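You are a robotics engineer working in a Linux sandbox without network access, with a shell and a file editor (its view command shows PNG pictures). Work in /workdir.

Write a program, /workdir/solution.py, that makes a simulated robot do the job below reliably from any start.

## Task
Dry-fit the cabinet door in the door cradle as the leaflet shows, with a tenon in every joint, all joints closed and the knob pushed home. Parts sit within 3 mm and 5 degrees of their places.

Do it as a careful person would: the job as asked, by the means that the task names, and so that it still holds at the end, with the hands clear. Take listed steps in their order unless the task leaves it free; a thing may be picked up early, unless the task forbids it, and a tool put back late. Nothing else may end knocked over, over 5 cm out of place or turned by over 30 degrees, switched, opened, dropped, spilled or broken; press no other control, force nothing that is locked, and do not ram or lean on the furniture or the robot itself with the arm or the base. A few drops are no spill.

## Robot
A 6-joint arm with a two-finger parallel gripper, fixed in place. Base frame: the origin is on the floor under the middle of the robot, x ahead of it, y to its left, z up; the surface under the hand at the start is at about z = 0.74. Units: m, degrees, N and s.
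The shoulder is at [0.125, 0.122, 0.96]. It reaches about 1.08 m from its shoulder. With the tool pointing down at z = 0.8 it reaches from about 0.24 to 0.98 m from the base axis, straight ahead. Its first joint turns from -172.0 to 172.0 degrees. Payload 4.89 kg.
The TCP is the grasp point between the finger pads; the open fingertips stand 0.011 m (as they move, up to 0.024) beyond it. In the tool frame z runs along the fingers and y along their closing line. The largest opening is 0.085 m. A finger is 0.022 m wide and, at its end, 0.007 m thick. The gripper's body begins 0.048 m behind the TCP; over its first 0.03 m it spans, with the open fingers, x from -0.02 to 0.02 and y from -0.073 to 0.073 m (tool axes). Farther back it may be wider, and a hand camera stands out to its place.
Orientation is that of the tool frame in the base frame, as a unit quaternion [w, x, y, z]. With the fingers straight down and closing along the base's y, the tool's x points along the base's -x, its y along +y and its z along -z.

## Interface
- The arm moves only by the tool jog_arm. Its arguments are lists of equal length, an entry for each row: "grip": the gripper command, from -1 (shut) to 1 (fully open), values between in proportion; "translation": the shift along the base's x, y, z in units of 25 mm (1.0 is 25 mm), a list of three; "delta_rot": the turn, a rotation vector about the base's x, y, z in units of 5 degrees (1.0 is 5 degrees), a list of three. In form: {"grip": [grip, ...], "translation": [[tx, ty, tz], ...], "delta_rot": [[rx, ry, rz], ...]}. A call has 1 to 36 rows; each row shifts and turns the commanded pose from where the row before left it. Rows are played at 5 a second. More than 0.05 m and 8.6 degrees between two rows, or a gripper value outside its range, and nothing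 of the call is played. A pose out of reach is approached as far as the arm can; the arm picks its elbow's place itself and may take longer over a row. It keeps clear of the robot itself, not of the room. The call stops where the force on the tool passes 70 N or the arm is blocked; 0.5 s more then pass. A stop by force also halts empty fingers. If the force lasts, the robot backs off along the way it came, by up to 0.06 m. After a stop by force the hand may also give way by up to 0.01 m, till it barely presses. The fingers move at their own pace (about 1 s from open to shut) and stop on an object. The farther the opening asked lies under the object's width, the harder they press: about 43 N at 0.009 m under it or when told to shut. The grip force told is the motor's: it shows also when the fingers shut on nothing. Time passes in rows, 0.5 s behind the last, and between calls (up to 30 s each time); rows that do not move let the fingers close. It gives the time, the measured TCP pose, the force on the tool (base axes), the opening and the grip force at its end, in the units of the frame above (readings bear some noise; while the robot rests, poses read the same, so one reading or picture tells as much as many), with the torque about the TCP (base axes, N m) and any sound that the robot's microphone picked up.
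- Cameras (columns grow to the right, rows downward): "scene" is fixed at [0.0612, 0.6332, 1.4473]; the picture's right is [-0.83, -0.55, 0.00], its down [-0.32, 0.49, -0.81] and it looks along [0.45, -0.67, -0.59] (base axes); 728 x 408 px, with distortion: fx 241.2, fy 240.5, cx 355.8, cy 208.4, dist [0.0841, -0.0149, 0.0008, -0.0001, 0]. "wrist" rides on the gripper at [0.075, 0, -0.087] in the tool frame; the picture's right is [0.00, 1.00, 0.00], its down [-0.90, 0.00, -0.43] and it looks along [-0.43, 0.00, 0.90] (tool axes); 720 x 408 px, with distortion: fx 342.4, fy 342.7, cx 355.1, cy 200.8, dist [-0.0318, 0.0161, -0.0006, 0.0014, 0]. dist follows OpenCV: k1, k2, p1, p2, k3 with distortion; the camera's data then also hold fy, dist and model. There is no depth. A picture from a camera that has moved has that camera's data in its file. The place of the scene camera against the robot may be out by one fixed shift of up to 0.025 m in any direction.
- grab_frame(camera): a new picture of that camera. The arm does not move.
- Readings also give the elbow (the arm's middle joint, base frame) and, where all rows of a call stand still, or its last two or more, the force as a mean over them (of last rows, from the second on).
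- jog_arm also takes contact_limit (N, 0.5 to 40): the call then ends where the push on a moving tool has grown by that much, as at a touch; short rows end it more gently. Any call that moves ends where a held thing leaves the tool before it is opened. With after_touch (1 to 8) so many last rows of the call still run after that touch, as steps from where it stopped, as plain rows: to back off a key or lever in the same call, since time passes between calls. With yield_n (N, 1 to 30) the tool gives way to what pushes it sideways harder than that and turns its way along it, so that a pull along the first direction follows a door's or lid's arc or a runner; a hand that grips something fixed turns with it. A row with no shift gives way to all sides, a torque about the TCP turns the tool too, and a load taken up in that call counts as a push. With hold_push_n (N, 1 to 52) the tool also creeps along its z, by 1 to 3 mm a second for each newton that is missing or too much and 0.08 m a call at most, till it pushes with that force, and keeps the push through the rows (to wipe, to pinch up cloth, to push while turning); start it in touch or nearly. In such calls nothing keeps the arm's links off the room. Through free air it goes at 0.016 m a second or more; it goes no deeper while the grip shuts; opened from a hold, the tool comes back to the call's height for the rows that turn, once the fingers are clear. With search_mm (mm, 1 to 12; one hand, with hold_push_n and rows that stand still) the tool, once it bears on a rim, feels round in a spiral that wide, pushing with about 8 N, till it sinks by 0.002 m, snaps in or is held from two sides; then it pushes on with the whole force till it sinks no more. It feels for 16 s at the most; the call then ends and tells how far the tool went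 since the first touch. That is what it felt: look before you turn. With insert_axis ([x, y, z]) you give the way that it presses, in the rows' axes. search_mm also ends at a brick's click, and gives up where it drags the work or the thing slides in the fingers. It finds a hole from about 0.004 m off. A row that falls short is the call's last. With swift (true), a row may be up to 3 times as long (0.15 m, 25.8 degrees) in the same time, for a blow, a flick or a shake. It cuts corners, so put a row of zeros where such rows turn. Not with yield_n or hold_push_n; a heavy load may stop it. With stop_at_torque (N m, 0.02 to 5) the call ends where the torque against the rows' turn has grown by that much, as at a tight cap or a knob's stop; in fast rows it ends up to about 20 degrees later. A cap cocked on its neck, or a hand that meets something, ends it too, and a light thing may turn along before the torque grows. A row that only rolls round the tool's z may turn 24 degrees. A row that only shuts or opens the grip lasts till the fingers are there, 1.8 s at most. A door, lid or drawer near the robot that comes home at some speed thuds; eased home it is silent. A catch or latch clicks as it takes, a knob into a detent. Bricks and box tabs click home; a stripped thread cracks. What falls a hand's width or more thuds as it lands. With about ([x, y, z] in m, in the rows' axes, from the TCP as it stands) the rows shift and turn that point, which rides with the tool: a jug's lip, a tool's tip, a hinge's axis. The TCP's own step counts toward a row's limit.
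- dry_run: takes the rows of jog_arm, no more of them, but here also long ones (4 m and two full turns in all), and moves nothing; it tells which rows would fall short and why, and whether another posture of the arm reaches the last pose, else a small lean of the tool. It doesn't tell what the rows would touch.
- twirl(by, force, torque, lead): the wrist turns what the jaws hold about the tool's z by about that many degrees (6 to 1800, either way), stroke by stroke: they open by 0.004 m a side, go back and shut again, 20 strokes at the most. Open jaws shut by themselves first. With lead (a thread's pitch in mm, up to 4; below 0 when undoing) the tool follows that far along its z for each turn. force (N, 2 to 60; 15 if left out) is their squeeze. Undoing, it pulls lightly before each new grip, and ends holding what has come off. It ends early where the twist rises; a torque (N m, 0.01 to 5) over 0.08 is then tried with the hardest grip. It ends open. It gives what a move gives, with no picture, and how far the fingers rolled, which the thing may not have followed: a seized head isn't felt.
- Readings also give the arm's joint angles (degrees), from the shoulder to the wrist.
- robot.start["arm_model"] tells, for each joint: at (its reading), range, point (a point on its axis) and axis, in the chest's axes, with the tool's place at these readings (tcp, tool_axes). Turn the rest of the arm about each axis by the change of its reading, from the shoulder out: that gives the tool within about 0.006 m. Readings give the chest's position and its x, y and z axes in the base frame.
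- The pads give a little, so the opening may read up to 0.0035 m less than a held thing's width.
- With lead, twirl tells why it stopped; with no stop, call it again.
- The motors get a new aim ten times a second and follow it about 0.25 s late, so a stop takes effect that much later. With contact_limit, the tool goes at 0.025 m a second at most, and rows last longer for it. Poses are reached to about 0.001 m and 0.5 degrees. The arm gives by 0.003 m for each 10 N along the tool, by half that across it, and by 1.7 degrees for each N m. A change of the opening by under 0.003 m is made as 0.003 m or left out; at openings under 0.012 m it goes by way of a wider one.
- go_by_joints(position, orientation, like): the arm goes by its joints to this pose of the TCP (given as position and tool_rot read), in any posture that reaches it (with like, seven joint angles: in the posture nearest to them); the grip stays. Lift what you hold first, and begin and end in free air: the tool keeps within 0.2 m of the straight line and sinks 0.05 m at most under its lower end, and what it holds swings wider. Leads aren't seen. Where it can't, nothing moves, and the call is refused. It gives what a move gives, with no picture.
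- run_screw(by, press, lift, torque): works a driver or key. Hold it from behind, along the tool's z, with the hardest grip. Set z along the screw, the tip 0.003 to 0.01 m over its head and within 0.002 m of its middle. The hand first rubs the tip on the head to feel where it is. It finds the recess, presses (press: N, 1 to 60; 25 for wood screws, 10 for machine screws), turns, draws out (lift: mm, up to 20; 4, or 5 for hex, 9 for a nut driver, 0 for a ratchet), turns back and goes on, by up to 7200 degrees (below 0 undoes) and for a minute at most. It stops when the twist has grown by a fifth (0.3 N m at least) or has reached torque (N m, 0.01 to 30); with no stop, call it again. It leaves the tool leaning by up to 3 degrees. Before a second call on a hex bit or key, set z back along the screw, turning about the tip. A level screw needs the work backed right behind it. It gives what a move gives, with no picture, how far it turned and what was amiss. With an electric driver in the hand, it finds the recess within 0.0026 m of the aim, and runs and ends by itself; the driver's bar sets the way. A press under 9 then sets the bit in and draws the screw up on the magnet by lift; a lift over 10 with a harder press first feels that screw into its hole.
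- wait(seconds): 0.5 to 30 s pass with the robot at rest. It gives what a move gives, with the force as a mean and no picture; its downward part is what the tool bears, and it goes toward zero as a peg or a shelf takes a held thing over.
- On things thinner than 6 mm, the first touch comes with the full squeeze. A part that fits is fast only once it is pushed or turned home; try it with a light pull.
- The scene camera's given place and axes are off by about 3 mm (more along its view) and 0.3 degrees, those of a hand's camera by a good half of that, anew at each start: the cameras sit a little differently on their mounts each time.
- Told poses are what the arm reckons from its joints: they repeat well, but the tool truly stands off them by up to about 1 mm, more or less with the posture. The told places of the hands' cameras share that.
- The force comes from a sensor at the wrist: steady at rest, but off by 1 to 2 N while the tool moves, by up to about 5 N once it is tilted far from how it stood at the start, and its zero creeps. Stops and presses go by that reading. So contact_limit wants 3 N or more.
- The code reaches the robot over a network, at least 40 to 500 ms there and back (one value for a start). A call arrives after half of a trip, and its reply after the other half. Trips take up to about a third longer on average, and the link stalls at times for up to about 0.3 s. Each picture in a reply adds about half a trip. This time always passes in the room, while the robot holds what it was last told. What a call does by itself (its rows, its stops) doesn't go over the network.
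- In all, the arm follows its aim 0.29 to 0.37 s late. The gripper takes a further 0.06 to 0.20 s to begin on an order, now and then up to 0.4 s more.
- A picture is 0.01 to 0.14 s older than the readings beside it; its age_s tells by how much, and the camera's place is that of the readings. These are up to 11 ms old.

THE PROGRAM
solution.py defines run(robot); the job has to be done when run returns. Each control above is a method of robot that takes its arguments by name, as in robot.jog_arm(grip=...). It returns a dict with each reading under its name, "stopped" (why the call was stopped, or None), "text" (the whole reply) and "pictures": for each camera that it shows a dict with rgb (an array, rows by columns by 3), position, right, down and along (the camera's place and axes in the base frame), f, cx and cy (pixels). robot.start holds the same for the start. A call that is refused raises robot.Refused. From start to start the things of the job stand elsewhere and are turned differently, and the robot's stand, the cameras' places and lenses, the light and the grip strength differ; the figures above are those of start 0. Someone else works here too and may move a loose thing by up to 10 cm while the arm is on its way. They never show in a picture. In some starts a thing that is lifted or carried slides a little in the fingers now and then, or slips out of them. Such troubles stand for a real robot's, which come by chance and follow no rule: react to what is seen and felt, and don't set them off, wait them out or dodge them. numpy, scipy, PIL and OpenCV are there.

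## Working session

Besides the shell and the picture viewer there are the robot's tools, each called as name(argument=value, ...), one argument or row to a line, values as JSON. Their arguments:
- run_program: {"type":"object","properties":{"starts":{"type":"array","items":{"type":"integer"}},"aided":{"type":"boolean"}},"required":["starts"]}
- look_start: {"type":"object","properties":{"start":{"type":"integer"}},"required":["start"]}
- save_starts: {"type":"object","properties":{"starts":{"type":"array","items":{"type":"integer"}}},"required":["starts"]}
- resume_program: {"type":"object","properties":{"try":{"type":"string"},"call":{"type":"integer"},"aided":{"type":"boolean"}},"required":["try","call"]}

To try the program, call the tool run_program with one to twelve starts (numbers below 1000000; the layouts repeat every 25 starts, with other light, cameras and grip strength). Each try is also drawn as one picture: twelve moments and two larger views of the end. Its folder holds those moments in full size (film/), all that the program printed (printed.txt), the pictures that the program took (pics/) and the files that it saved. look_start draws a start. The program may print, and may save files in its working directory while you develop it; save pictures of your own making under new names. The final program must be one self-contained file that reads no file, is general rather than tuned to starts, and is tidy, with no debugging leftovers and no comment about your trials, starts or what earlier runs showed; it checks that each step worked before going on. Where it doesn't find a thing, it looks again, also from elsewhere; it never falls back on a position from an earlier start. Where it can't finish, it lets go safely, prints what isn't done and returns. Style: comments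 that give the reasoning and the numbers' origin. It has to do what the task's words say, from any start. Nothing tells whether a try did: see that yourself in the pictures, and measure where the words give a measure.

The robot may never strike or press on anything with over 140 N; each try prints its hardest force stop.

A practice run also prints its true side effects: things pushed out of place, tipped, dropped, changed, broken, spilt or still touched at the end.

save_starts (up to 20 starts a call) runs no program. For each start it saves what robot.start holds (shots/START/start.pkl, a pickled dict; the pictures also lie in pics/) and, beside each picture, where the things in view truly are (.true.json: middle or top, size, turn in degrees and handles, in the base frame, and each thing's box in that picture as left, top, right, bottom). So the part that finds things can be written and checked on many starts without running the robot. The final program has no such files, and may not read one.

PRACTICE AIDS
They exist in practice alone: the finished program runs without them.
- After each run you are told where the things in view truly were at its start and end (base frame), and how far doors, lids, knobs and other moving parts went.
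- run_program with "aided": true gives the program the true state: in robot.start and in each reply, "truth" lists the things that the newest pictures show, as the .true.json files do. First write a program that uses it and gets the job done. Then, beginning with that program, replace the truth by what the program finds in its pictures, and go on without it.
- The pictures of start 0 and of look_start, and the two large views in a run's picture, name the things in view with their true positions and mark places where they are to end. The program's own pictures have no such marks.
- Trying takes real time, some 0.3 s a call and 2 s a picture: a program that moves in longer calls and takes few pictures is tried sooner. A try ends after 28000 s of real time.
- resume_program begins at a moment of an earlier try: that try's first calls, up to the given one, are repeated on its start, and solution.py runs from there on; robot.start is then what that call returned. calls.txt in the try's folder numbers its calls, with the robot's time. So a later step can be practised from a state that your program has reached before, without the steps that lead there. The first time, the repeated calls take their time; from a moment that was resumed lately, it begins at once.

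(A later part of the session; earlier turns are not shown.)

```bash
cd /workdir && sed -n 960,1460p solution.py
```

```text
        x, y, _ = self.wrist - SHOULDER
        swing = np.arctan2(y, x) - np.arcsin(WRIST_OFFSET / max(np.hypot(x, y), WRIST_OFFSET))
        self.across = np.array([-np.sin(swing), np.cos(swing), 0])
        self.link = unit(np.cross(pointing, self.across))
        self.forearm_end = self.wrist - WRIST_LINK * self.link - WRIST_OFFSET * self.across
        self.stretch = norm(self.forearm_end - SHOULDER)
        self.roll = np.degrees(np.arctan2(self.link @ tool[:3, 1], -self.link @ tool[:3, 0]))

        out = np.cross(self.across, Z)
        chord = unit(self.forearm_end - SHOULDER)
        along = min(UPPER_ARM, (self.stretch + (UPPER_ARM ** 2 - FOREARM ** 2) / self.stretch) / 2)
        self.elbow = (SHOULDER + along * chord
                      + np.sqrt(UPPER_ARM ** 2 - along ** 2) * np.cross(chord, self.across))
        forearm = self.forearm_end - self.elbow
        bend = np.degrees(np.arctan2(forearm @ out, forearm[2]) % (2 * np.pi)
                          - np.arctan2(self.link @ out, self.link[2])) + 90
        # The joints' ranges with some room to spare; near the last limit two axes fall in line.
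        self.possible = (250 < self.stretch < FULL_STRETCH and abs(self.roll) < 168
                         and 0 < bend % 360 < 245 and abs(pointing @ self.across) < 0.88)
        # Near a limit there is no room left for corrections.
        self.strain = (max(0, self.stretch - 790, 310 - self.stretch) / 12 + max(0, abs(self.roll) - 156) / 2
                       + 20 * max(0, abs(pointing @ self.across) - 0.7) + 20 * (self.stretch > FULL_STRETCH - 3))

    def boxes(self):
        """The forearm and the three wrist housings, all about 85 mm thick."""
        knuckle = self.forearm_end + WRIST_OFFSET * self.across
        pointing = np.cross(self.across, self.link)
        return np.array([rod(self.elbow, self.forearm_end, self.across, 50, 45, 40),
                         rod(self.forearm_end, knuckle, self.link, 42, 42, 55),
                         rod(knuckle, self.wrist, pointing, 48, 48, 50)])


def within_reach(tool):
    """The pose drawn in towards the base till the arm has 5 mm of its length to spare."""
    while (excess := Posture(tool).stretch + 5 - FULL_STRETCH) > 0:
        inward = unit((SHOULDER - tool[:3, 3]) * (1, 1, 0))
        tool = shift(*inward * (excess + 0.5)) @ tool
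    return tool


def sweep(start, goal):
    """Poses, a row apart, from start to goal; the last joint turns straight to its new angle,
    so it stays in its range even where that is the long way round."""
    rolls = Posture(start).roll, Posture(goal).roll
    angle = max(norm(rotation_between(start, goal)), abs(rolls[1] - rolls[0]))
    rows = int(max(norm(goal[:3, 3] - start[:3, 3]) / 32, angle / 5.5)) + 1
    poses = []
    for share in np.arange(1, rows) / rows:
        blend = start + share * (goal - start)
        pointing = unit(blend[:3, 2])
        side = unit(np.cross(pointing, (1, 0.5, 0.6)))
        pose = shift(*blend[:3, 3])
        pose[:3, :3] = np.c_[side, np.cross(pointing, side), pointing]
        pose = within_reach(pose)
        poses.append(pose @ turn(z=rolls[0] + share * (rolls[1] - rolls[0]) - Posture(pose).roll))
    return poses + [goal]


class Slipped(Failed):
    """The held part has left the fingers."""


class Arm:
    """The robot's controls, in mm and degrees."""

    def __init__(self, robot):
        self.robot = robot
        self.reading = robot.start
        self.lens = Lens(robot.start["pictures"]["wrist"])
        self.asked = WIDEST  # the opening last asked for
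        self.holding = None  # the opening at which the fingers stopped on a part

    @property
    def tool(self):
        w, x, y, z = self.reading["tool_rot"]
        pose = shift(*1000 * np.array(self.reading["position"]))
        pose[:3, :3] = Rotation.from_quat([x, y, z, w]).as_matrix()
        return pose

    @property
    def opening(self):
        return 1000 * self.reading["grip_width"]

    @property
    def force(self):
        """The force on the tool (N); after still rows it is their mean."""
        return np.array(self.reading.get("mean force", self.reading["wrist_force"]))

    def play(self, steps, **options):
        """Play rows of (shift, turn); tell whether all of them were played."""
        steps = np.array(steps, float)
        for rows in np.array_split(steps, len(steps) // 37 + 1):
            self.reading = self.robot.jog_arm(
                grip=[2 * self.asked / WIDEST - 1] * len(rows), translation=(rows[:, :3] / 25).tolist(),
                delta_rot=(rows[:, 3:] / 5).tolist(), **options)
            if self.holding is not None and self.opening < self.holding - 3.5:
                self.holding = None
                raise Slipped("the part left the fingers")
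            if self.reading["stopped"] or "out of reach" in self.reading["text"]:
                return False
        return True

    def follow(self, poses, **options):
        steps = []
        for a, b in zip([self.tool, *poses], poses):
            step = np.r_[b[:3, 3] - a[:3, 3], rotation_between(a, b)]
            rows = int(max(norm(step[:3]) / 48, norm(step[3:]) / 8.3)) + 1  # a row's limits
            steps += [step / rows] * rows
        return self.play(steps, **options)

    def move_by(self, offset, pace=20.0, rest=0, **options):
        """Shift the tool in rows of at most `pace` mm, then stand still for `rest` rows."""
        rows = int(norm(offset) / pace) + 1
        return self.play([np.r_[offset, 0, 0, 0] / rows] * rows + [np.zeros(6)] * rest, **options)

    def grip(self, opening):
        """Open or shut the fingers, and wait till they stand."""
        if opening > 0:
            self.holding = None
        self.asked = opening
        for _ in range(4):
            before = self.opening
            self.play([np.zeros(6)])
            if abs(self.opening - opening) < 2 or abs(self.opening - before) < 0.3:
                break

    def look(self):
        self.play([np.zeros(6)])  # the arm comes to rest, and the reading is as new as the picture
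        picture = self.robot.grab_frame(camera="wrist")["pictures"]["wrist"]
        return View(self.lens, picture, self.tool[:3, 3], self.opening)


# ---------------------------------------------------------------------------------------------
# Handling: getting about without touching, and taking, carrying and letting go of parts
# ---------------------------------------------------------------------------------------------

OVER_LOOSE_PARTS = TABLE + 155  # a panel in the stand, the tallest of them, ends 132 mm up
ROOMY = 25.0                    # the gap kept on the way, where there is that much room
SEEN = 0.42                     # a thing that is there agrees by 0.55 to 0.9, others by under 0.35
BORE_SEEN = 0.06                # a bore differs from the wood by 0.1 to 0.7, mere grain by under 0.04


class Blocked(Failed):
    """The arm does not get to a pose."""


class Lost(Failed):
    """A part is not where it was last seen."""

    def __init__(self, part):
        super().__init__(f"the {part.shape.name} is not where it was seen")
        self.part = part


class Grasp:
    """A way to hold a part: the tool's pose in the part's frame, and the width between the pads."""

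    def __init__(self, tool, width, pads, back, cost, for_fitting, play=10):
        self.tool, self.width, self.cost = tool, width, cost
        self.pads = pads                # the middle of their hold, in the tool frame
        self.back = shift(z=-back)      # the step along its axis that takes the tool clear of the part
        self.for_fitting = for_fitting  # whether the part can go into the door held like this
        self.opening = min(WIDEST, width + 2 * play)  # with which the fingers come and go
        self.start = tool               # where the tool comes to the resting part ...
        self.raised = UPRIGHT           # ... and how it moves that part before the fingers shut
        self.stopover = None            # (grasp, pose) with which the part is first stood on the table

    def levering(self, top, sense, bite):
        """This hold for a panel that lies flat, and so is wider than the fingers open: they come
        aslant over an edge that overhangs, and the lower one tips the panel up about its far edge.
        That loses some 13 mm of the bite, so a deep one is worth more here."""
        tipped = turn(*sense * 38 * np.cross(top, Y))
        grasp = Grasp(self.tool, self.width, self.pads, 8 - self.back[2, 3], self.cost + 50 / (bite - 13),
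                      self.for_fitting, 11 + bite / 4.5)
        grasp.start = about(apply(self.tool, self.pads), tipped) @ self.tool
        grasp.raised = about(-top * PANEL.half, tipped)
        return grasp

    def boxes(self):
        """The open hand, and the pads as they stand when shut, which is a little farther out."""
        return np.concatenate([hand_boxes(self.opening), finger_boxes(self.width)[[0, 5]]])


def knob_grasps():
    """By the rim of its head.  For fitting, the tool leans to the camera's side so that the peg
    stays in view.  When the knob stands on its head, only a corner of the pads gets at the rim;
    in a tight place it is taken by the peg."""
    head, peg = (KNOB_HEAD, 27.6), (-16 * Z, 9.1)
    holds = [(*head, pitch, 0, past) for pitch in (*range(20, 181, 10), -50, -70, -90) for past in (8, 5)]
    holds += [(*head, 130, 7, 4), (*head, -130, -7, 4), (*peg, 180, 0, 7), (*peg, 160, 0, 4), (*peg, -160, 0, 4)]
    return [Grasp(turned @ shift(*middle) @ turn(y=-pitch) @ DOWN @ shift(aside, 0, past - fingertip(width)), width,
                  pads=np.array([-aside, 0, fingertip(width) - past]), back=past + 18,
                  cost=(8 - past) / 3 + (pitch == 20), for_fitting=0 < pitch < 75)
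            for middle, width, pitch, aside, past in holds for turned in KNOB.symmetries]


@functools.cache
def grasps(shape):
    """The ways to hold a part.  The pads lie flat on two faces and come over a third, the top;
    the tool may lean about their closing line.  `bite` is how far under the top they reach."""
    if shape is KNOB:
        return knob_grasps()
    options = []
    for closing, top in itertools.product((X, -X, Y, -Y, Z, -Z), repeat=2):
        frame = np.eye(4)
        frame[:3, :3] = np.c_[np.cross(closing, top), closing, top]
        length, width, height = 2 * abs(frame[:3, :3].T @ shape.half)
        if closing @ top or width > WIDEST - 12:
            continue
        # The whole pad is to bear where it can; a tenon stands out of its joint by only 19.5 mm.
        full = min(height - 1, 17 if shape is TENON else 36 if height < 50 else 45)
        offsets = (35, 70) if length > 200 else (length / 2 - 12,) if length > 36 else ()
        cells = np.mgrid[-10.5:11, 0:1, -35.5:0].reshape(3, -1).T + fingertip(width) * Z
        for bite, pitch in itertools.product((full, 0.7 * full, 0.45 * full), np.arange(-52.5, 53, 7.5)):
            leaning = turn(y=pitch) @ DOWN
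            pad = apply(leaning, cells)
            rise = height / 2 - bite + 0.5 - pad[:, 2].min()
            under = pad[:, 2] + rise < height / 2
            for offset in (0, *offsets, *np.negative(offsets)):
                aside = offset - pad[under, 0].mean()
                touching = under & (abs(pad[:, 0] + aside) < length / 2)
                if touching.sum() > 45:  # square mm
                    cost = abs(offset) / 25 + 300 / touching.sum() + 2 * (1 - bite / full) + 2 * (closing[1] == 0)
                    options += [Grasp(frame @ shift(aside, 0, rise) @ leaning, width, cells[touching].mean(0),
                                      bite / np.cos(np.radians(pitch)) + 6, cost + extra, closing[1] and top[2], play)
                                for play, extra in ((10, 0), (3.5, 4))]
                    if shape is PANEL:
                        options += [options[-2].levering(top, sense, bite) for sense in (-1, 1)]
    return options


class Hand:
    """The arm among the things: it knows where they are and what it holds."""

    def __init__(self, robot):
        self.arm = Arm(robot)
        self.things = []
        self.room = np.array([TABLE_TOP])  # and the wall, once the cradle shows where that is
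        self.doubtful = NO_BOXES           # where things that are being sought may still be
        self.held = None
        self.grasp = None
        self.in_tool = None  # the held part's pose in the tool frame
        self.source = None   # its pose where it was taken

    # ----- Getting about

    def obstacles(self, without=()):
        return np.concatenate([self.room, self.doubtful, boxes_of(self.things, [self.held, *without])])

    def load(self):
        """The boxes that move with the tool."""
        boxes = hand_boxes(round(max(self.arm.opening, self.arm.asked)))
        return np.concatenate([boxes, self.in_tool @ self.held.shape.boxes]) if self.held else boxes

    @staticmethod
    def gap(tools, load, obstacles):
        """The least gap over these poses of the tool; -inf if the arm cannot take one of them."""
        postures = [Posture(tool) for tool in tools]
        if not all(posture.possible for posture in postures):
            return -np.inf
        boxes = [tool @ load for tool in tools] + [posture.boxes() for posture in postures]
        return clearance(np.concatenate(boxes), obstacles)

    def routes(self, start, goal, load):
        """Lists of corners from start to goal, the lowest first.  Long ways lead over the height
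        of all loose parts, since one of them may have been moved since it was seen."""
        if norm(goal[:2, 3] - start[:2, 3]) < 130 and norm(rotation_between(start, goal)) < 25:
            yield [goal]
        hang = max(end[2, 3] - corners(end @ load)[:, 2].min() for end in (start, goal))
        for height in OVER_LOOSE_PARTS + hang + np.arange(0, 240, 30):
            raised = [shift(z=max(0, height - end[2, 3])) @ end for end in (start, goal)]
            over = [within_reach(end) for end in raised]
            yield [*over, goal]
            inner = [shift(*unit((SHOULDER - end[:3, 3]) * (1, 1, 0)) * 90) @ end for end in over]
            yield [over[0], *inner, over[1], goal]
            # A hand that leans can often rise straight only if it rights itself on the way.
            yield [*(within_reach(nudged(end, np.r_[0, 0, 0, righting(-end[:3, 2])])) for end in raised), goal]

    def travel(self, goal):
        """Go to a pose of the tool by the first route that is no tighter than its own two ends."""
        start, load, obstacles = self.arm.tool, self.load(), self.obstacles()
        at_ends = np.maximum(0, [self.gap([end], load, obstacles) for end in (start, goal)]) - 1
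        best, best_lack = None, np.inf
        for route in self.routes(start, goal, load):
            legs = [sweep(a, b) for a, b in zip([start, *route], route)
                    if norm(a[:3, 3] - b[:3, 3]) + norm(rotation_between(a, b)) > 0.01]
            path = [start, *itertools.chain(*legs)]
            path = [between(a, b, share) for a, b in zip(path, path[1:]) for share in (0.5, 1)]
            lack = 0
            for tool in path:
                # Away from either end the gap should open up, and it must do so a little.
                away = norm(tool[:3, 3] - [start[:3, 3], goal[:3, 3]], axis=1)
                wanted, needed = min(ROOMY, *at_ends + away / 8), min(3, *at_ends + away / 40)
                gap = self.gap([tool], load, obstacles)
                lack = max(lack, np.inf if gap < needed else wanted - gap)
                if lack >= best_lack:
                    break
            if lack < best_lack:
                best, best_lack = legs, lack
            if best_lack == 0:
                break
        if best is None:
            raise Blocked("there is no clear way for the arm")
        for leg in best:
            if not self.arm.follow(leg):
                raise Blocked(f"the arm was stopped on its way ({self.arm.reading['stopped']})")

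    def open_to(self, opening):
        """Set the empty fingers, after rising till nothing stands between or beside them."""
        tool, obstacles = self.arm.tool, self.obstacles()
        if abs(opening - self.arm.opening) > 2:
            swept = np.concatenate([hand_boxes(round(width)) for width in np.linspace(self.arm.opening, opening, 5)])
            if rise := next((z for z in range(0, 200, 10) if clearance(shift(z=z) @ tool @ swept, obstacles) > 4), 0):
                self.travel(within_reach(shift(z=rise) @ tool))
        self.arm.grip(opening)

    def settle(self, goal, points, tolerance):
        """Correct the tool till these points (tool frame) are where the goal pose has them.

        The arm lands some 0.4 mm off, differently for every aim; so it takes part of the error
        at a time, and stops at the first landing that is good enough.
        """
        self.arm.follow([goal])
        for attempt in range(7):
            errors = apply(goal, points) - apply(self.arm.tool, points)
            if norm(errors * (1, 1, 0.5), axis=1).max() < tolerance * (1 + attempt / 6):
                break
            twist = rotation_between(self.arm.tool, goal)
            twist *= 0.7 * (norm(twist) > 0.12)  # less than that is the reading's rounding
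            lever = apply(self.arm.tool, points).mean(0) - self.arm.tool[:3, 3]
            self.arm.play([np.r_[0.7 * errors.mean(0) - np.cross(np.radians(twist), lever), twist]])

    # ----- Looking

    def look(self):
        view = self.arm.look()
        if self.held:
            self.held.pose = view.tool @ self.in_tool
            view.held, view.held_boxes = self.held, grown(self.held.boxes, 1)
        return view

    @staticmethod
    def viewpoint(spot, attitude, height, aside, inset):
        """The tool, turned as `attitude`, with its camera `height` over a spot and as nearly above
        it as leaves the spot in the picture's upper half, `inset` degrees or more from the rim."""
        lean = np.degrees(np.arctan2(attitude[2, 0], -attitude[2, 2]))
        angle = np.radians(np.clip(lean + 4, inset - 5, 26))  # the rim is 5 degrees off the tool's axis
        ray = attitude[:3, :3] @ (-np.sin(angle), 0, np.cos(angle))
        tool = attitude.copy()
        tool[:3, 3] = spot + ray * height / ray[2] + attitude[:3, :3] @ (aside * Y - CAMERA[:3, 3])
        return within_reach(tool)

    def look_at(self, spots, attitude, height, asides=(-35, 35), inset=12):
        """Views of each spot from two sides, each from as low as leaves the hand in free air."""
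        views = []
        for spot in spots:
            asides = asides[::-1]
            for aside in asides:
                tools = (self.viewpoint(spot, attitude, height + rise, aside, inset) for rise in range(0, 180, 20))
                tool = next((tool for tool in tools if self.gap([tool], self.load(), self.obstacles()) > 14), None)
                if tool is not None:
                    with contextlib.suppress(Blocked):
                        self.travel(tool)
                        views.append(self.look())
        return views

    def look_at_part(self, part, attitude, height):
        """Views of a part's top; a stile tells where it is lengthwise only at its ends."""
        rise = min(corners(part.boxes)[:, 2].max() - part.place[2], 62)
        ends = (-135, 135) if part.shape.half[0] > 100 else (0,)
        views = self.look_at([apply(part.pose, x * X) + rise * Z for x in ends], attitude, height)
        return views or [self.look()]

    def is_gone(self, thing, views):
        """Whether these views should show a movable thing and do not.  One that has shifted
        by just a few mm is followed."""
        others, trial = [t for t in self.things if t is not thing], Thing(thing.shape, thing.pose)
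        if thing.fixed or len(scores := support(trial, views, others)[0]) < 60:
            return False
        seen = fit(trial, views, others, resting_spread(trial, 1.5))
        if seen > max(SEEN, scores.mean() + 0.15) and abs(corners(trial.boxes - thing.boxes)).max() > 2.5:
            thing.pose = trial.pose
        return seen < SEEN - 0.1

    # ----- Taking and letting go

    def rate(self, grasp, tool, approach, obstacles):
        """The cost of a grasp with the tool at this pose, which the part comes to or leaves by `approach`."""
        tools = [tool, tool @ grasp.back, shift(*approach) @ tool]
        gap = self.gap(tools, grasp.boxes, obstacles)
        if gap < 0.7:
            return np.inf
        return max(0, 12 - gap) / 2.5 + 4 * abs(tool[2, 1]) + max(Posture(tool).strain for tool in tools)

    def rate_taking(self, grasp, shape, pose, obstacles):
        start, raised = pose @ grasp.start, pose @ grasp.raised
        if clearance(grasp.start @ hand_boxes(grasp.opening), shape.boxes) < 2.5:
            return np.inf
        return self.rate(grasp, start, (raised @ grasp.tool - start)[:3, 3] + 20 * Z, obstacles)

    def plan(self, part, goals, approach, for_fitting, start=None, after=None):
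        """The cheapest (cost, grasp, goal) to take a part, where it is or at the pose `start`, and
        to bring it to one of the goal poses.  `after` is a grasp from which the fingers come to this."""
        def leaning(tools, poses):
            leans = np.degrees(np.arccos(np.clip(-np.array(tools)[:, :3, 2] @ np.array(poses)[:, 2, :3].T, -1, 1)))
            return np.where(leans < 68, (leans / 35) ** 2, np.inf)

        start, obstacles = part.pose if start is None else start, self.obstacles([part])
        lies_flat = abs(start[2, 1]) > 0.85
        options = [grasp for grasp in grasps(part.shape)
                   if (grasp.for_fitting or not for_fitting) and (lies_flat or grasp.raised is UPRIGHT)
                   and (not after or grasp.tool[:3, 1] @ after.tool[:3, 1] > 0.5)]
        least = (np.array([[grasp.cost] for grasp in options]) + leaning([grasp.start for grasp in options], [start])
                 + leaning([grasp.tool for grasp in options], goals))
        best, taking = (np.inf, None, None), {}
        for i, j in zip(*np.unravel_index(least.argsort(axis=None), least.shape)):
            if least[i, j] >= best[0]:
                break
            grasp, tool = options[i], goals[j] @ options[i].tool
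            if i not in taking:
                taking[i] = self.rate_taking(grasp, part.shape, start, obstacles)
            if least[i, j] + taking[i] < best[0]:
                swing = abs(Posture(tool).roll - Posture(start @ grasp.start).roll)
                cost = least[i, j] + taking[i] + self.rate(grasp, tool, approach, obstacles) + swing / 200
                if cost < best[0]:
                    best = cost, grasp, goals[j]
        return best

    def take(self, part, grasp):
        """Look at the part once more from close by, take it and lift it clear."""
        if grasp.stopover:
            first, pose = grasp.stopover
            self.take(part, first)
            self.square_up(pose, grasp)
            return
        arm = self.arm
        self.open_to(grasp.opening)
        views = self.look_at_part(part, part.pose @ grasp.start, 150)
        fit(part, views, self.things, resting_spread(part, 2))
        if likelihood(part, views, self.things) < SEEN - 0.05:
            raise Lost(part)
        for neighbour in self.things:
            if self.is_gone(neighbour, views):
                raise Lost(neighbour)
        self.travel(within_reach(part.pose @ grasp.start @ grasp.back @ shift(z=-10)))
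        views.append(self.look())
        fit(part, views, self.things, resting_spread(part, 0.4), search=False)
        if agreement(part, views[-1:], self.things) < SEEN - 0.1:
            raise Lost(part)

        tool = part.pose @ grasp.start
        self.settle(tool @ grasp.back, [grasp.pads], 0.6)
        hovering = arm.tool[:3, 3]
        reached = arm.move_by(tool[:3, 3] - hovering, pace=4, contact_limit=6)
        reached = reached or norm(arm.tool[:3, 3] - tool[:3, 3]) < 2
        if reached and grasp.raised is not UPRIGHT:
            part.pose = part.pose @ grasp.raised
            tool = part.pose @ grasp.tool
            reached = arm.move_by(tool[:3, 3] - arm.tool[:3, 3], pace=3, contact_limit=6)
            hovering = (tool @ grasp.back)[:3, 3]
        before = arm.tool
        if reached:
            arm.grip(0)
        if abs(arm.opening - grasp.width) > 2.5:
            arm.grip(grasp.opening)
            arm.move_by(hovering - arm.tool[:3, 3])
            raise Lost(part)
        arm.holding = arm.opening

        # The pads bring the part into their middle and square to them; they leave the rest as it was.
        error = inv(before) @ tool
        pitch = rotation_between(UPRIGHT, error)[1]
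        self.in_tool = shift(error[0, 3], 0, error[2, 3]) @ turn(y=pitch) @ inv(grasp.tool)
        self.held, self.grasp, self.source = part, grasp, before @ self.in_tool
        others = self.obstacles()
        lift = next((z for z in range(22, 150, 10) if clearance(shift(z=z) @ part.boxes, others) > 1), 22)
        arm.move_by(lift * Z, pace=8)

    def check_hold(self):
        """Measure the part in the fingers, where it may have slid and turned."""
        part, view = self.held, self.look()
        expected, pads, closing = part.pose, apply(view.tool, self.grasp.pads), view.tool[:3, 1]
        # Held by its ridged narrow sides, a tenon can roll between the pads.
        roll = 8 if part.shape is TENON and self.grasp.width > 20 else 0.2

        def trial(slide, shifts, pitch, sway):
            part.pose = shift(*slide) @ expected
            spread = freedom(view.tool, shifts, (max(roll, sway), pitch, roll), pads - part.place)
            return fit(part, [view], self.things, spread), part.pose

        score, pose = trial(0 * Z, (0.5, 0.4, 0.5), 0.3, 0)
        # It slides along the pads, downhill as they stood at some time since it was taken.
        now, then = (unit((up @ closing) * closing - up) for up in (Z, expected[:3, :3] @ self.source[2, :3]))
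        ways = unit(np.linspace(now, then, 1 + round(3 * norm(then - now))))
        # A panel that has slid out to the very fingertips can sway between them.
        depth = -int(self.grasp.back[2, 3])
        slid = max((trial(drop * way, (1.5, 0.4, 2), 2.5, 3 * (part.shape is PANEL and depth - drop < 28))
                    for way in ways for drop in range(-4, depth + 5, 4)), key=lambda result: result[0])
        part.pose = slid[1] if slid[0] > max(score + 0.08, SEEN) else pose
        self.in_tool = inv(view.tool) @ part.pose
```

```bash
cd /workdir && sed -n 1460,1950p solution.py
```

```text
        self.in_tool = inv(view.tool) @ part.pose

    def square_up(self, pose, grasp):
        """Seen edge-on, a panel hardly shows how it has turned in the fingers.  So it is stood on
        the table at about this pose, they part to let it settle, and they move on to this grasp.
        That leaves only its shift along its foot, which its corners show."""
        arm, part = self.arm, self.held

        def trial(along):
            part.pose = pose @ shift(along)
            seen = fit(part, views, self.things, freedom(pose, (2, 0.4, 0.3), (0.2, 0.3, 0.2)))
            return seen + weakest_agreement(part, views, self.things), part.pose

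        self.travel(shift(z=45) @ pose @ inv(self.in_tool))
        arm.move_by(-55 * Z, pace=2.5, contact_limit=3)
        for _ in range(3):
            arm.grip(grasp.width + 8)
            self.glide(pose @ grasp.tool)
            arm.grip(0)
            arm.holding, self.grasp, self.in_tool = grasp.width, grasp, inv(arm.tool) @ pose
            views, aimed = [self.look()], pose
            _, pose = max(map(trial, range(-28, 29, 4)), key=lambda result: result[0])
            if norm((pose - aimed)[:3, 3]) < 4:
                break
        self.in_tool, self.source = inv(views[0].tool) @ pose, pose
        arm.move_by(22 * Z, pace=8)

    def glide(self, tool):
        """Go gently to this pose of the tool; tell whether nothing was touched on the way."""
        start = self.arm.tool
        return self.arm.follow([between(start, tool, share) for share in np.linspace(0.1, 1, 10)], contact_limit=5)

    def lower(self, tool):
        """Bring the held part down to this pose of the tool, or back up if it touches on the way."""
        height = self.arm.tool[2, 3]
        if self.glide(tool):
            return True
        self.arm.move_by((height - self.arm.tool[2, 3]) * Z, pace=8)
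        return False

    def feel_down(self, steps, limit):
        """Go down step by step; tell whether the part came to bear with over `limit` N."""
        arm = self.arm
        arm.move_by(0 * Z, rest=5)
        free = arm.force
        for step in steps:
            arm.move_by(-step * Z, pace=2, rest=5)
            if (arm.force - free)[2] > limit:
                return True
        return False

    def put_down(self, pose):
        """Set the held part down at this pose, gently enough that it does not turn in the fingers.
        Where it bears much too early, as on the rim of a slot, it is lifted and aimed a little aside."""
        for aside in (0, 1.5, -1.5, 3, -3, 0):
            self.travel(shift(z=40) @ pose @ inv(self.in_tool))
            self.check_hold()
            tool = shift(*aside * pose[:2, 1], 3) @ pose @ inv(self.in_tool)
            afloat = self.glide(tool)
            if self.arm.tool[2, 3] < tool[2, 3] + 8:
                break
        if afloat and not self.feel_down([1.5] + [0.8] * 20, 1.5 + 2 * (self.held.shape.half.max() > 100)):
            raise Failed(f"nothing was felt under the {self.held.shape.name}")
        # However it has slid or turned in the fingers, it settles where its foot has come down.
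        part, foot = self.let_go(), apply(inv(pose), np.r_[pose[:2, 3], TABLE])
        part.pose = shift(*(apply(part.pose, foot) - pose[:3, 3])[:2]) @ pose

    def drag(self, tool, path):
        """Slide a lying part along level steps under the shut fingers, which start at `tool`.
        The pads grip wood (0.7) better than the bench does (0.5); 5 N make the part's weight count little."""
        arm = self.arm
        self.open_to(0)
        self.travel(shift(z=25) @ tool)
        arm.move_by(-35 * Z, pace=2, contact_limit=3)
        arm.play([np.zeros(6)] * 8 + [np.r_[step / 4, 0, 0, 0] for step in path for _ in range(4)],
                 hold_push_n=5, insert_axis=[0, 0, -1])
        arm.move_by(40 * Z, pace=8)

    def shove(self, tool, offset):
        """Come down to this pose with shut fingers and push gently along a level line."""
        arm = self.arm
        self.open_to(0)
        self.travel(shift(z=60) @ tool)
        if arm.move_by(-60 * Z, pace=5, contact_limit=4):
            arm.move_by(offset, pace=5, contact_limit=8)
            arm.move_by(-10 * unit(offset))
        arm.move_by(60 * Z, pace=8)

    def drop_load(self):
        """Note that the part is out of the hand, at about the pose that it last had there."""
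        part, self.held = self.held, None
        part.pose = self.arm.tool @ self.in_tool
        return part

    def let_go(self):
        part = self.drop_load()
        self.arm.grip(self.grasp.opening)
        self.arm.move_by(self.arm.tool[:3, :3] @ self.grasp.back[:3, 3], pace=8)
        return part
# ---------------------------------------------------------------------------------------------
# Taking stock of the bench
# ---------------------------------------------------------------------------------------------

BOTH_WAYS = [UPRIGHT, turn(z=180)]
# Things of like outline are searched for together; then each proves to be one of these.
STILES = [(BORED_STILE, way) for way in BOTH_WAYS] + [(PLAIN_STILE, UPRIGHT)]
RAILS = [(TWIN_RAIL, UPRIGHT)] + [(END_RAIL, way) for way in BOTH_WAYS]
STOCK = {CRADLE: 1, BLOCK: 1, STAND: 1, PLAIN_STILE: 1, BORED_STILE: 1, END_RAIL: 2, TWIN_RAIL: 1,
         TENON: 6, PANEL: 2, KNOB: 1}


def room_round(cradle):
    """The bench and its neighbours, the wall behind them, and the robot's own stand."""
    return np.array([bench_frame(cradle) @ box(-2 * END, 2 * END, FRONT, BACK + 10, -TABLE, 0),
                     bench_frame(cradle) @ box(-2 * END, 2 * END, BACK + 10, BACK + 100, 0, 900),
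                     box(-250, 200, -200, 200, 0, 820)])


def overhead(spot, yaw=0.0):
    """An attitude of the tool for looking down on a spot; far out it leans so as to reach."""
    lean = np.interp(norm(spot[:2]), (750, 1000), (10, -12))
    return turn(z=np.degrees(np.arctan2(spot[1], spot[0]))) @ turn(y=lean) @ turn(z=yaw) @ DOWN


class Bench:
    """Finds the things, and keeps the pictures in which nothing has been moved yet."""

    def __init__(self, hand):
        self.hand = hand
        self.things = hand.things
        self.views = []
        self.cradle = None
        self.missing = []        # parts that are gone and not found again so far
        self.bore_known = False  # whether the bored stile's model is known to be the right way round

    def survey(self, offset):
        """Twelve overlapping views of the bench, from above the leaflet's top (265 mm)."""
        self.hand.open_to(WIDEST)
        views = []
        for row, (x, tilt) in enumerate(((520, 20), (670, 12), (820, 0))):
            for y in (-450, -210, 30, 270)[::1 - row % 2 * 2]:
                self.hand.travel(within_reach(shift(*offset) @ shift(x, y, TABLE + 350) @ turn(y=tilt) @ DOWN))
                views.append(self.hand.look())
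        return views

    def look_closer(self, thing, aside):
        """Two views of a thing from either side, with the hand over all loose parts."""
        spot, yaw = np.r_[thing.place[:2], min(corners(thing.boxes)[:, 2].max(), OVER_LOOSE_PARTS)], 0
        if thing.shape is BORED_STILE:  # its two long faces must show, to tell which has the bore
            yaw = (heading(thing.pose @ turn(z=90)) - heading(overhead(spot))) % 180 - 90
        views = self.hand.look_at([spot], overhead(spot, yaw), OVER_LOOSE_PARTS + 125 - spot[2], (-aside, aside))
        self.views += views
        return views

    def find(self, survey, variants, number=1, floors=(TABLE,)):
        """Find things of like outline; `variants` lists the (shape, turn) that they may prove to be."""
        shape = variants[0][0]
        spread = on_level(2, 1 if shape.half.max() > 100 else 4)
        ranked = []
        for floor in floors:
            for score, pose in survey.candidates(shape, resting(shape, UPRIGHT, floor), 6 + 2 * number):
                thing = Thing(shape, pose)
                if self.has_room(thing, floor):
                    fit(thing, survey.views, self.things, spread)
                    ranked.append((score + weakest_agreement(thing, survey.views, self.things), floor, thing))
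        for _, floor, thing in sorted(ranked, key=lambda entry: -entry[0])[:number + 4]:
            if number == 0 or not self.has_room(thing, floor):
                continue
            close = self.look_closer(thing, 130 if shape is BORED_STILE else 55)
            views = survey.views + close
            fit(thing, views, self.things, spread)
            rivals = sorted((Thing(shape, thing.pose @ turned) for shape, turned in variants),
                            key=lambda variant: -evidence(variant, views, self.things))
            thing = rivals[0]
            fit(thing, views, self.things, spread, search=False)
            if weakest_agreement(thing, views, self.things) > SEEN:
                self.things.append(thing)
                number -= 1

    def has_room(self, thing, floor):
        """Whether a thing could be there: clear of what is known, and with something under it."""
        known = boxes_of(self.things)
        if floor > TABLE and clearance(shift(z=-3) @ thing.boxes, known) > 0:
            return False
        return clearance(grown(thing.boxes, -3), known) > 0

    def calibrate(self):
        targets = [thing for thing in self.things if thing.shape not in (LEAFLET, TENON, PANEL, KNOB)]
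        calibrate(targets, self.views, self.things)

    def find_cradle(self, survey):
        """Find the cradle.  Views of it with the hand turned either way show the camera's mount."""
        for _, pose in survey.candidates(CRADLE, shift(z=TABLE), 3):
            cradle = Thing(CRADLE, pose)
            for yaw, x in ((90, 135), (90, -135), (-90, -135), (-90, 135)):
                attitude = turn(z=yaw) @ turn(y=5) @ DOWN
                self.views += self.hand.look_at([apply(pose, (x, 0, 20))], attitude, 280, asides=(0,))
            self.hand.arm.lens.mount = CAMERA
            fit(cradle, self.views, self.things, on_level(2, 0.5))
            calibrate([cradle], self.views, self.things)
            if weakest_agreement(cradle, self.views, self.things) > SEEN:
                self.cradle = cradle
                self.things.append(cradle)
                return True
        return False

    def face_cradle(self):
        """Turn the cradle's model so that its -y is the side on which KNOB SIDE is printed."""
        x, y = np.meshgrid(np.arange(-36, 37, 1.0), np.arange(35, 42, 1.0))
        ink = []
        for side in (-1, 1):
            points = apply(self.cradle.pose, np.c_[x.ravel(), side * y.ravel(), 0.5 + CRADLE_FLOOR + 0 * x.ravel()])
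            contrasts = [0.0]
            for view in self.views:
                seen = view.sees(points, grown(boxes_of(self.things, [self.cradle]), 4))
                if seen.mean() > 0.4:
                    red = view.sample(view.project(points[seen])[None])[0, :, 0]
                    contrasts.append(abs(np.diff(red)).mean() / red.mean())
            ink.append(np.percentile(contrasts, 75))
        if ink[1] > ink[0]:
            self.cradle.pose = self.cradle.pose @ turn(z=180)

    def face_bore(self, stile):
        """Turn the bored stile's model so that its bore is on the side where one shows."""
        poses, views = [stile.pose @ way for way in BOTH_WAYS], []
        for aside in (130, 200, 90, 260):
            views += self.look_closer(stile, aside)
            contrasts = [bore_contrast(pose, views, self.things) for pose in poses]
            # A hidden side counts as lying between a blank one and a bored one.
            contrasts = [BORE_SEEN if contrast is None else contrast for contrast in contrasts]
            if max(contrasts) > 3 * min(contrasts):
                break
        stile.pose, self.bore_known = poses[np.argmax(contrasts)], True

    def holder_places(self, shape, without=()):
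        """The poses of a shape in the vacant sockets or slots that are made for it."""
        poses = [thing.pose @ shift(*place) for thing in self.things for place in HOLDERS.get((shape, thing.shape), ())]
        parts = boxes_of((thing for thing in self.things if thing.shape not in (BLOCK, STAND)), without)
        return [pose for pose in poses if clearance(pose @ shape.boxes, parts) > 0]

    def fill_holder(self, shape):
        parts = [Thing(shape, pose) for pose in self.holder_places(shape)]
        self.things += parts
        for part in parts:
            if fit(part, self.views, self.things, on_level(0.7, 0.7)) < SEEN - 0.1:
                self.things.remove(part)

    def take_stock(self, offset):
        self.views = self.survey(offset)
        survey = Survey(list(self.views))
        self.things[:] = [survey.leaflet()]
        if not self.find_cradle(survey):
            return
        self.hand.room = room_round(self.cradle)
        survey = Survey(list(self.views))
        self.find(survey, [(BLOCK, way) for way in BOTH_WAYS])
        self.find(survey, [(STAND, UPRIGHT)])
        self.calibrate()
        self.fill_holder(TENON)
        self.fill_holder(PANEL)
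        self.find(survey, STILES, 2)
        self.find(survey, RAILS, 3)
        self.find(survey, [(KNOB, UPRIGHT)], floors=(TABLE, TABLE + CRADLE_FLOOR))
        self.calibrate()
        self.face_cradle()

    def find_everything(self):
        """Take stock; if anything is lacking, do it anew from other viewpoints."""
        for offset in ((0, 0, 0), (60, 110, 0), (-50, -110, 0)):
            self.take_stock(offset)
            shapes = [thing.shape for thing in self.things]
            lacking = [shape.name for shape, number in STOCK.items() if shapes.count(shape) < number]
            if not lacking:
                self.views = []
                return
        raise Failed(f"not found: {', '.join(lacking)}")

    def look_around(self, spot, height):
        """Views of a spot from above and from four sides."""
        views = []
        for yaw, asides in ((0, (-0.45, 0, 0.45)), (-80 * np.sign(spot[1] + 100), (-0.45, 0.45))):
            views += self.hand.look_at([spot], overhead(spot, yaw), height, height * np.array(asides), inset=24)
        return views

    def recover(self, part, guesses=(), fallen=False):
        """Find a part that has fallen or been moved, and whatever else has moved near it.  The
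        larger things come first, so that their edges are explained when the smaller are sought."""
        hand = self.hand
        self.things[:] = [thing for thing in self.things if thing is not part]
        self.missing = [thing for thing in self.missing if thing is not part]
        hand.doubtful = NO_BOXES if fallen else part.boxes
        hand.open_to(WIDEST)
        # The fingers, 110 mm under the camera, must pass over the part even if it is up on end.
        views = self.look_around(np.r_[part.place[:2], TABLE], max(350, 140 + 2 * part.shape.half.max()))
        others = [thing for thing in self.things if hand.is_gone(thing, views)]
        self.things[:] = [thing for thing in self.things if thing not in others]
        hand.doubtful = np.concatenate([hand.doubtful, boxes_of(others)])
        for stray in sorted([part, *others], key=lambda thing: -thing.shape.half.max()):
            self.bore_known &= stray.shape is not BORED_STILE
            if stray is part:
                if not (self.find_among(part, guesses, views) or self.track_down(part, views, everywhere=True)):
                    raise Failed(f"the {part.shape.name} is lost")
                self.things.append(part)
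            elif not hand.is_gone(stray, views) or self.track_down(stray, views, everywhere=False):
                self.things.append(stray)
            else:  # it may lie under something; it is sought again when it is needed
                self.missing.append(stray)
        hand.doubtful = NO_BOXES

    def find_among(self, part, poses, views):
        """Tell whether the views show a part at about one of these poses; if so, it gets that pose."""
        ranked = []
        for pose in poses:
            trial = Thing(part.shape, pose)
            fit(trial, views, self.things, resting_spread(trial, 1.5) + freedom(UPRIGHT, (0, 0, 0.7), (0, 0, 0)))
            ranked.append((weakest_agreement(trial, views, self.things), trial.pose))
        score, pose = max(ranked, key=lambda entry: entry[0], default=(0, None))
        if score > SEEN + 0.1:
            part.pose = pose
        return score > SEEN + 0.1

    def track_down(self, part, views, everywhere):
        """Seek a thing in its holder, near its last place and then, if need be, all over the bench."""
        spot, views, decoys = np.r_[part.place[:2], TABLE], list(views), []
        if self.find_among(part, self.holder_places(part.shape), views):
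            return True
        for scatter, offset in ((80, None), (130, (0, 0, 0)), (130, None), (300, (60, 110, 0)), (300, None)):
            if offset:
                if not everywhere:
                    break
                views += self.survey(offset)
            if (guess := self.hunt(part.shape, views, decoys, spot, scatter)) is None:
                continue
            part.pose = guess
            self.things.append(part)
            top, size = corners(part.boxes)[:, 2].max(), part.shape.half.max()
            close = self.look_around(part.place, top - part.place[2] + 150 + size / 2)
            self.things.remove(part)
            views += close[::2]
            if (guess := self.hunt(part.shape, close, [], part.place, 8 + size / 8)) is not None:
                part.pose = make_out(part.shape, guess, close, self.things, Relief(self.things))
                if likelihood(part, close, self.things) > SEEN:
                    part.strayed = True
                    return True
            decoys.append(Thing(part.shape, part.pose))
        part.pose = shift(*spot)
        return False

    def hunt(self, shape, views, decoys, spot, scatter):
        traces = [Traces(view, self.things + decoys, self.cradle) for view in views]
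        return hunt(shape, traces, Relief(self.things), spot, scatter) if traces else None


# ---------------------------------------------------------------------------------------------
# The job
# ---------------------------------------------------------------------------------------------

class Seat:
    """A part's place in the door, in the cradle's frame.

    The part goes in along `way`, by `depth` from first touch to home.  `guides` lists the
    (seat, point) where it first meets other parts; None stands for the cradle.
    """

    def __init__(self, name, shape, pose, depth, guides, way=-Z):
        self.name, self.shape, self.pose, self.depth, self.way = name, shape, pose, depth, way
        tip = apply(shift(*-depth * way) @ pose, (0, 0, -shape.half[2]))
        self.guides = [(guide, np.array([x, *tip[1:]])) for guide, x in guides]
        self.part = None


def door_seats():
    """The seats in the order of the leaflet."""
    stile_top = CRADLE_FLOOR + 45
    rail_top = stile_top + 110
    proud = 40 - MORTISE_DEPTH  # how far a tenon stands out
    sides = ("first", "middle", "last")
    bottom = Seat("plain stile", PLAIN_STILE, shift(z=stile_top - 22.5), 22, [(None, -135), (None, 135)])
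    lower = [Seat(f"{side} lower tenon", TENON, shift(x, 0, stile_top + proud - 20), MORTISE_DEPTH,
                  [(bottom, x - 7), (bottom, x + 7)]) for side, x in zip(sides, MORTISES)]
    rails = [Seat(f"{side} rail", END_RAIL if x else TWIN_RAIL,
                  shift(x, 0, stile_top + 55) @ turn(z=180 * (x > 0)), proud, [(tenon, x)])
             for side, x, tenon in zip(sides, MORTISES, lower)]
    panels = [Seat(f"{side} panel", PANEL, shift(x, 0, stile_top - GROOVE_DEPTH + 62),
                   110 + GROOVE_DEPTH, [(a, x - 45), (b, x + 45)])
              for side, x, a, b in zip(sides[::2], (-63.5, 63.5), rails, rails[1:])]
    upper = [Seat(f"{side} upper tenon", TENON, shift(x, 0, rail_top + proud - 20), MORTISE_DEPTH,
                  [(rail, x - 7), (rail, x + 7)]) for side, x, rail in zip(sides, MORTISES, rails)]
    top = Seat("bored stile", BORED_STILE, shift(z=rail_top + 22.5), proud, list(zip(upper, MORTISES)))
    knob = Seat("knob", KNOB, top.pose @ shift(0, -10 - 6.2, BORE_HEIGHT) @ turn(x=90), 13.8, [(top, 0)], Y)
    return [bottom, *lower, *rails, *panels, *upper, top, knob]


YAWS = sorted(range(-150, 181, 30), key=abs)  # of the hand, the easiest first


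class Missed(Failed):
    """The held part did not go in; it is clear of the door again."""


class Job:
    def __init__(self, robot):
        self.hand = Hand(robot)
        self.arm = self.hand.arm
        self.things = self.hand.things
        self.bench = Bench(self.hand)
        self.seats = door_seats()
        self.symmetry = None    # which way round the held part is to go in
        self.knob_home = False  # whether the fingers have measured it so
        self.last_remedy = None  # (part, method) with which a stray part was last shifted
        self.snags = []          # (place, direction) where a dragged part stayed behind

    @property
    def cradle(self):
        return self.bench.cradle

    def loose(self, *shapes):
        return [thing for thing in self.things if thing.shape in shapes and not thing.fixed]

    def along(self, *vector):
        """A vector in the cradle's axes, in base axes."""
        return self.cradle.pose[:3, :3] @ vector

    def entry(self, seat):
        """The part's pose at first touch, following its guides as they were last seen."""
        drawn = np.array([point for _, point in seat.guides])
        seen = [apply(inv(self.cradle.pose) @ guide.part.pose @ inv(guide.pose), point) if guide else point
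                for guide, point in seat.guides]
        off, xs = seen - drawn, drawn[:, 0] - seat.pose[0, 3]
        slope = np.polyfit(xs, off[:, 1], 1)[0] if len(xs) > 1 else 0.0
        off[:, 1] -= slope * xs
        middle = (off.max(0) + off.min(0)) / 2
        return self.cradle.pose @ nudged(seat.pose, np.r_[middle - seat.depth * seat.way, 0, 0, np.degrees(slope)])

    def home(self, seat):
        return shift(*seat.depth * self.along(*seat.way)) @ self.entry(seat)

    def occupant(self, seat, short=0.0):
        """The part, if any, that was last seen in this seat or up to `short` mm short of home.
        Its model is turned the seat's way round.  The task allows 3 mm and 5 degrees."""
        home = self.home(seat)
        for part in self.loose(seat.shape):
            off = (part.place - home[:3, 3]) @ self.cradle.pose[:3, :3]
            off += seat.way * np.clip(-off @ seat.way, 0, short)
            for way in seat.shape.symmetries:
                twist = rotation_between(home, part.pose @ way)
                if abs(off).max() < 2.2 and norm(twist) < (20 if seat.shape is KNOB else 4):
                    part.pose = part.pose @ way
                    return part
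        return None

    def tool_at_entry(self, seat):
        return self.entry(seat) @ self.symmetry @ inv(self.hand.in_tool)

    def leading_end(self, seat):
        """The two corners (tool frame) with which the held part goes in."""
        x, _, z = seat.shape.half * (seat.shape is not KNOB, 1, 1)
        return apply(self.hand.in_tool @ inv(self.symmetry), [(-x, 0, -z), (x, 0, -z)])

    def parking_spots(self, part, others):
        """Four places on the open table, within easy reach and near the part, the best first."""
        ranked = []
        margin = 150 if part.shape.half[0] > 100 else 25  # a stile on end could topple off the bench
        for u, v in itertools.product(range(70 - END, END - 60, 30), range(FRONT + 70, BACK - 60, 30)):
            x, y, _ = apply(bench_frame(self.cradle), (u, v, 0))
            column = box(x - 25, x + 25, y - 25, y + 25, TABLE, TABLE + 300)
            room = min(clearance(column[None], others, 110), END - margin - abs(u), v - FRONT - margin)
            awkward = max(0, abs(np.hypot(x, y) - 630) - 120)
            ranked.append((norm(part.place[:2] - (x, y)) / 8 + awkward / 2 - room, x, y))
        spots = []
        for _, *spot in sorted(ranked):
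            if len(spots) < 4 and all(norm(np.subtract(spot, other)) > 120 for other in spots):
                spots.append(spot)
        return spots

    def plan(self, part, goals, approach, for_fitting):
        """The hand's plan.  A panel that is more askew than it can be in a slot goes by way of the
        open table, to be squared up there."""
        hand = self.hand
        if part.shape is not PANEL or (abs(part.pose[2, :2]) < np.radians((2, 8))).all():
            return hand.plan(part, goals, approach, for_fitting)
        others = boxes_of(self.things, [part])
        poses = (shift(*spot) @ turn(z=yaw) @ resting(PANEL, way) for spot in self.parking_spots(part, others)
                 for yaw in YAWS for way in (UPRIGHT, *UPSIDE_DOWN))
        poses = [pose for pose in poses if clearance(pose @ PANEL.boxes, others) > 30]
        cost, first, pose = hand.plan(part, poses or [part.pose], 40 * Z, for_fitting=False)
        if not (poses and first):
            return np.inf, None, None
        more, grasp, goal = hand.plan(part, goals, approach, for_fitting=True, start=pose, after=first)
        if grasp := copy.copy(grasp):
            grasp.stopover = first, pose
```

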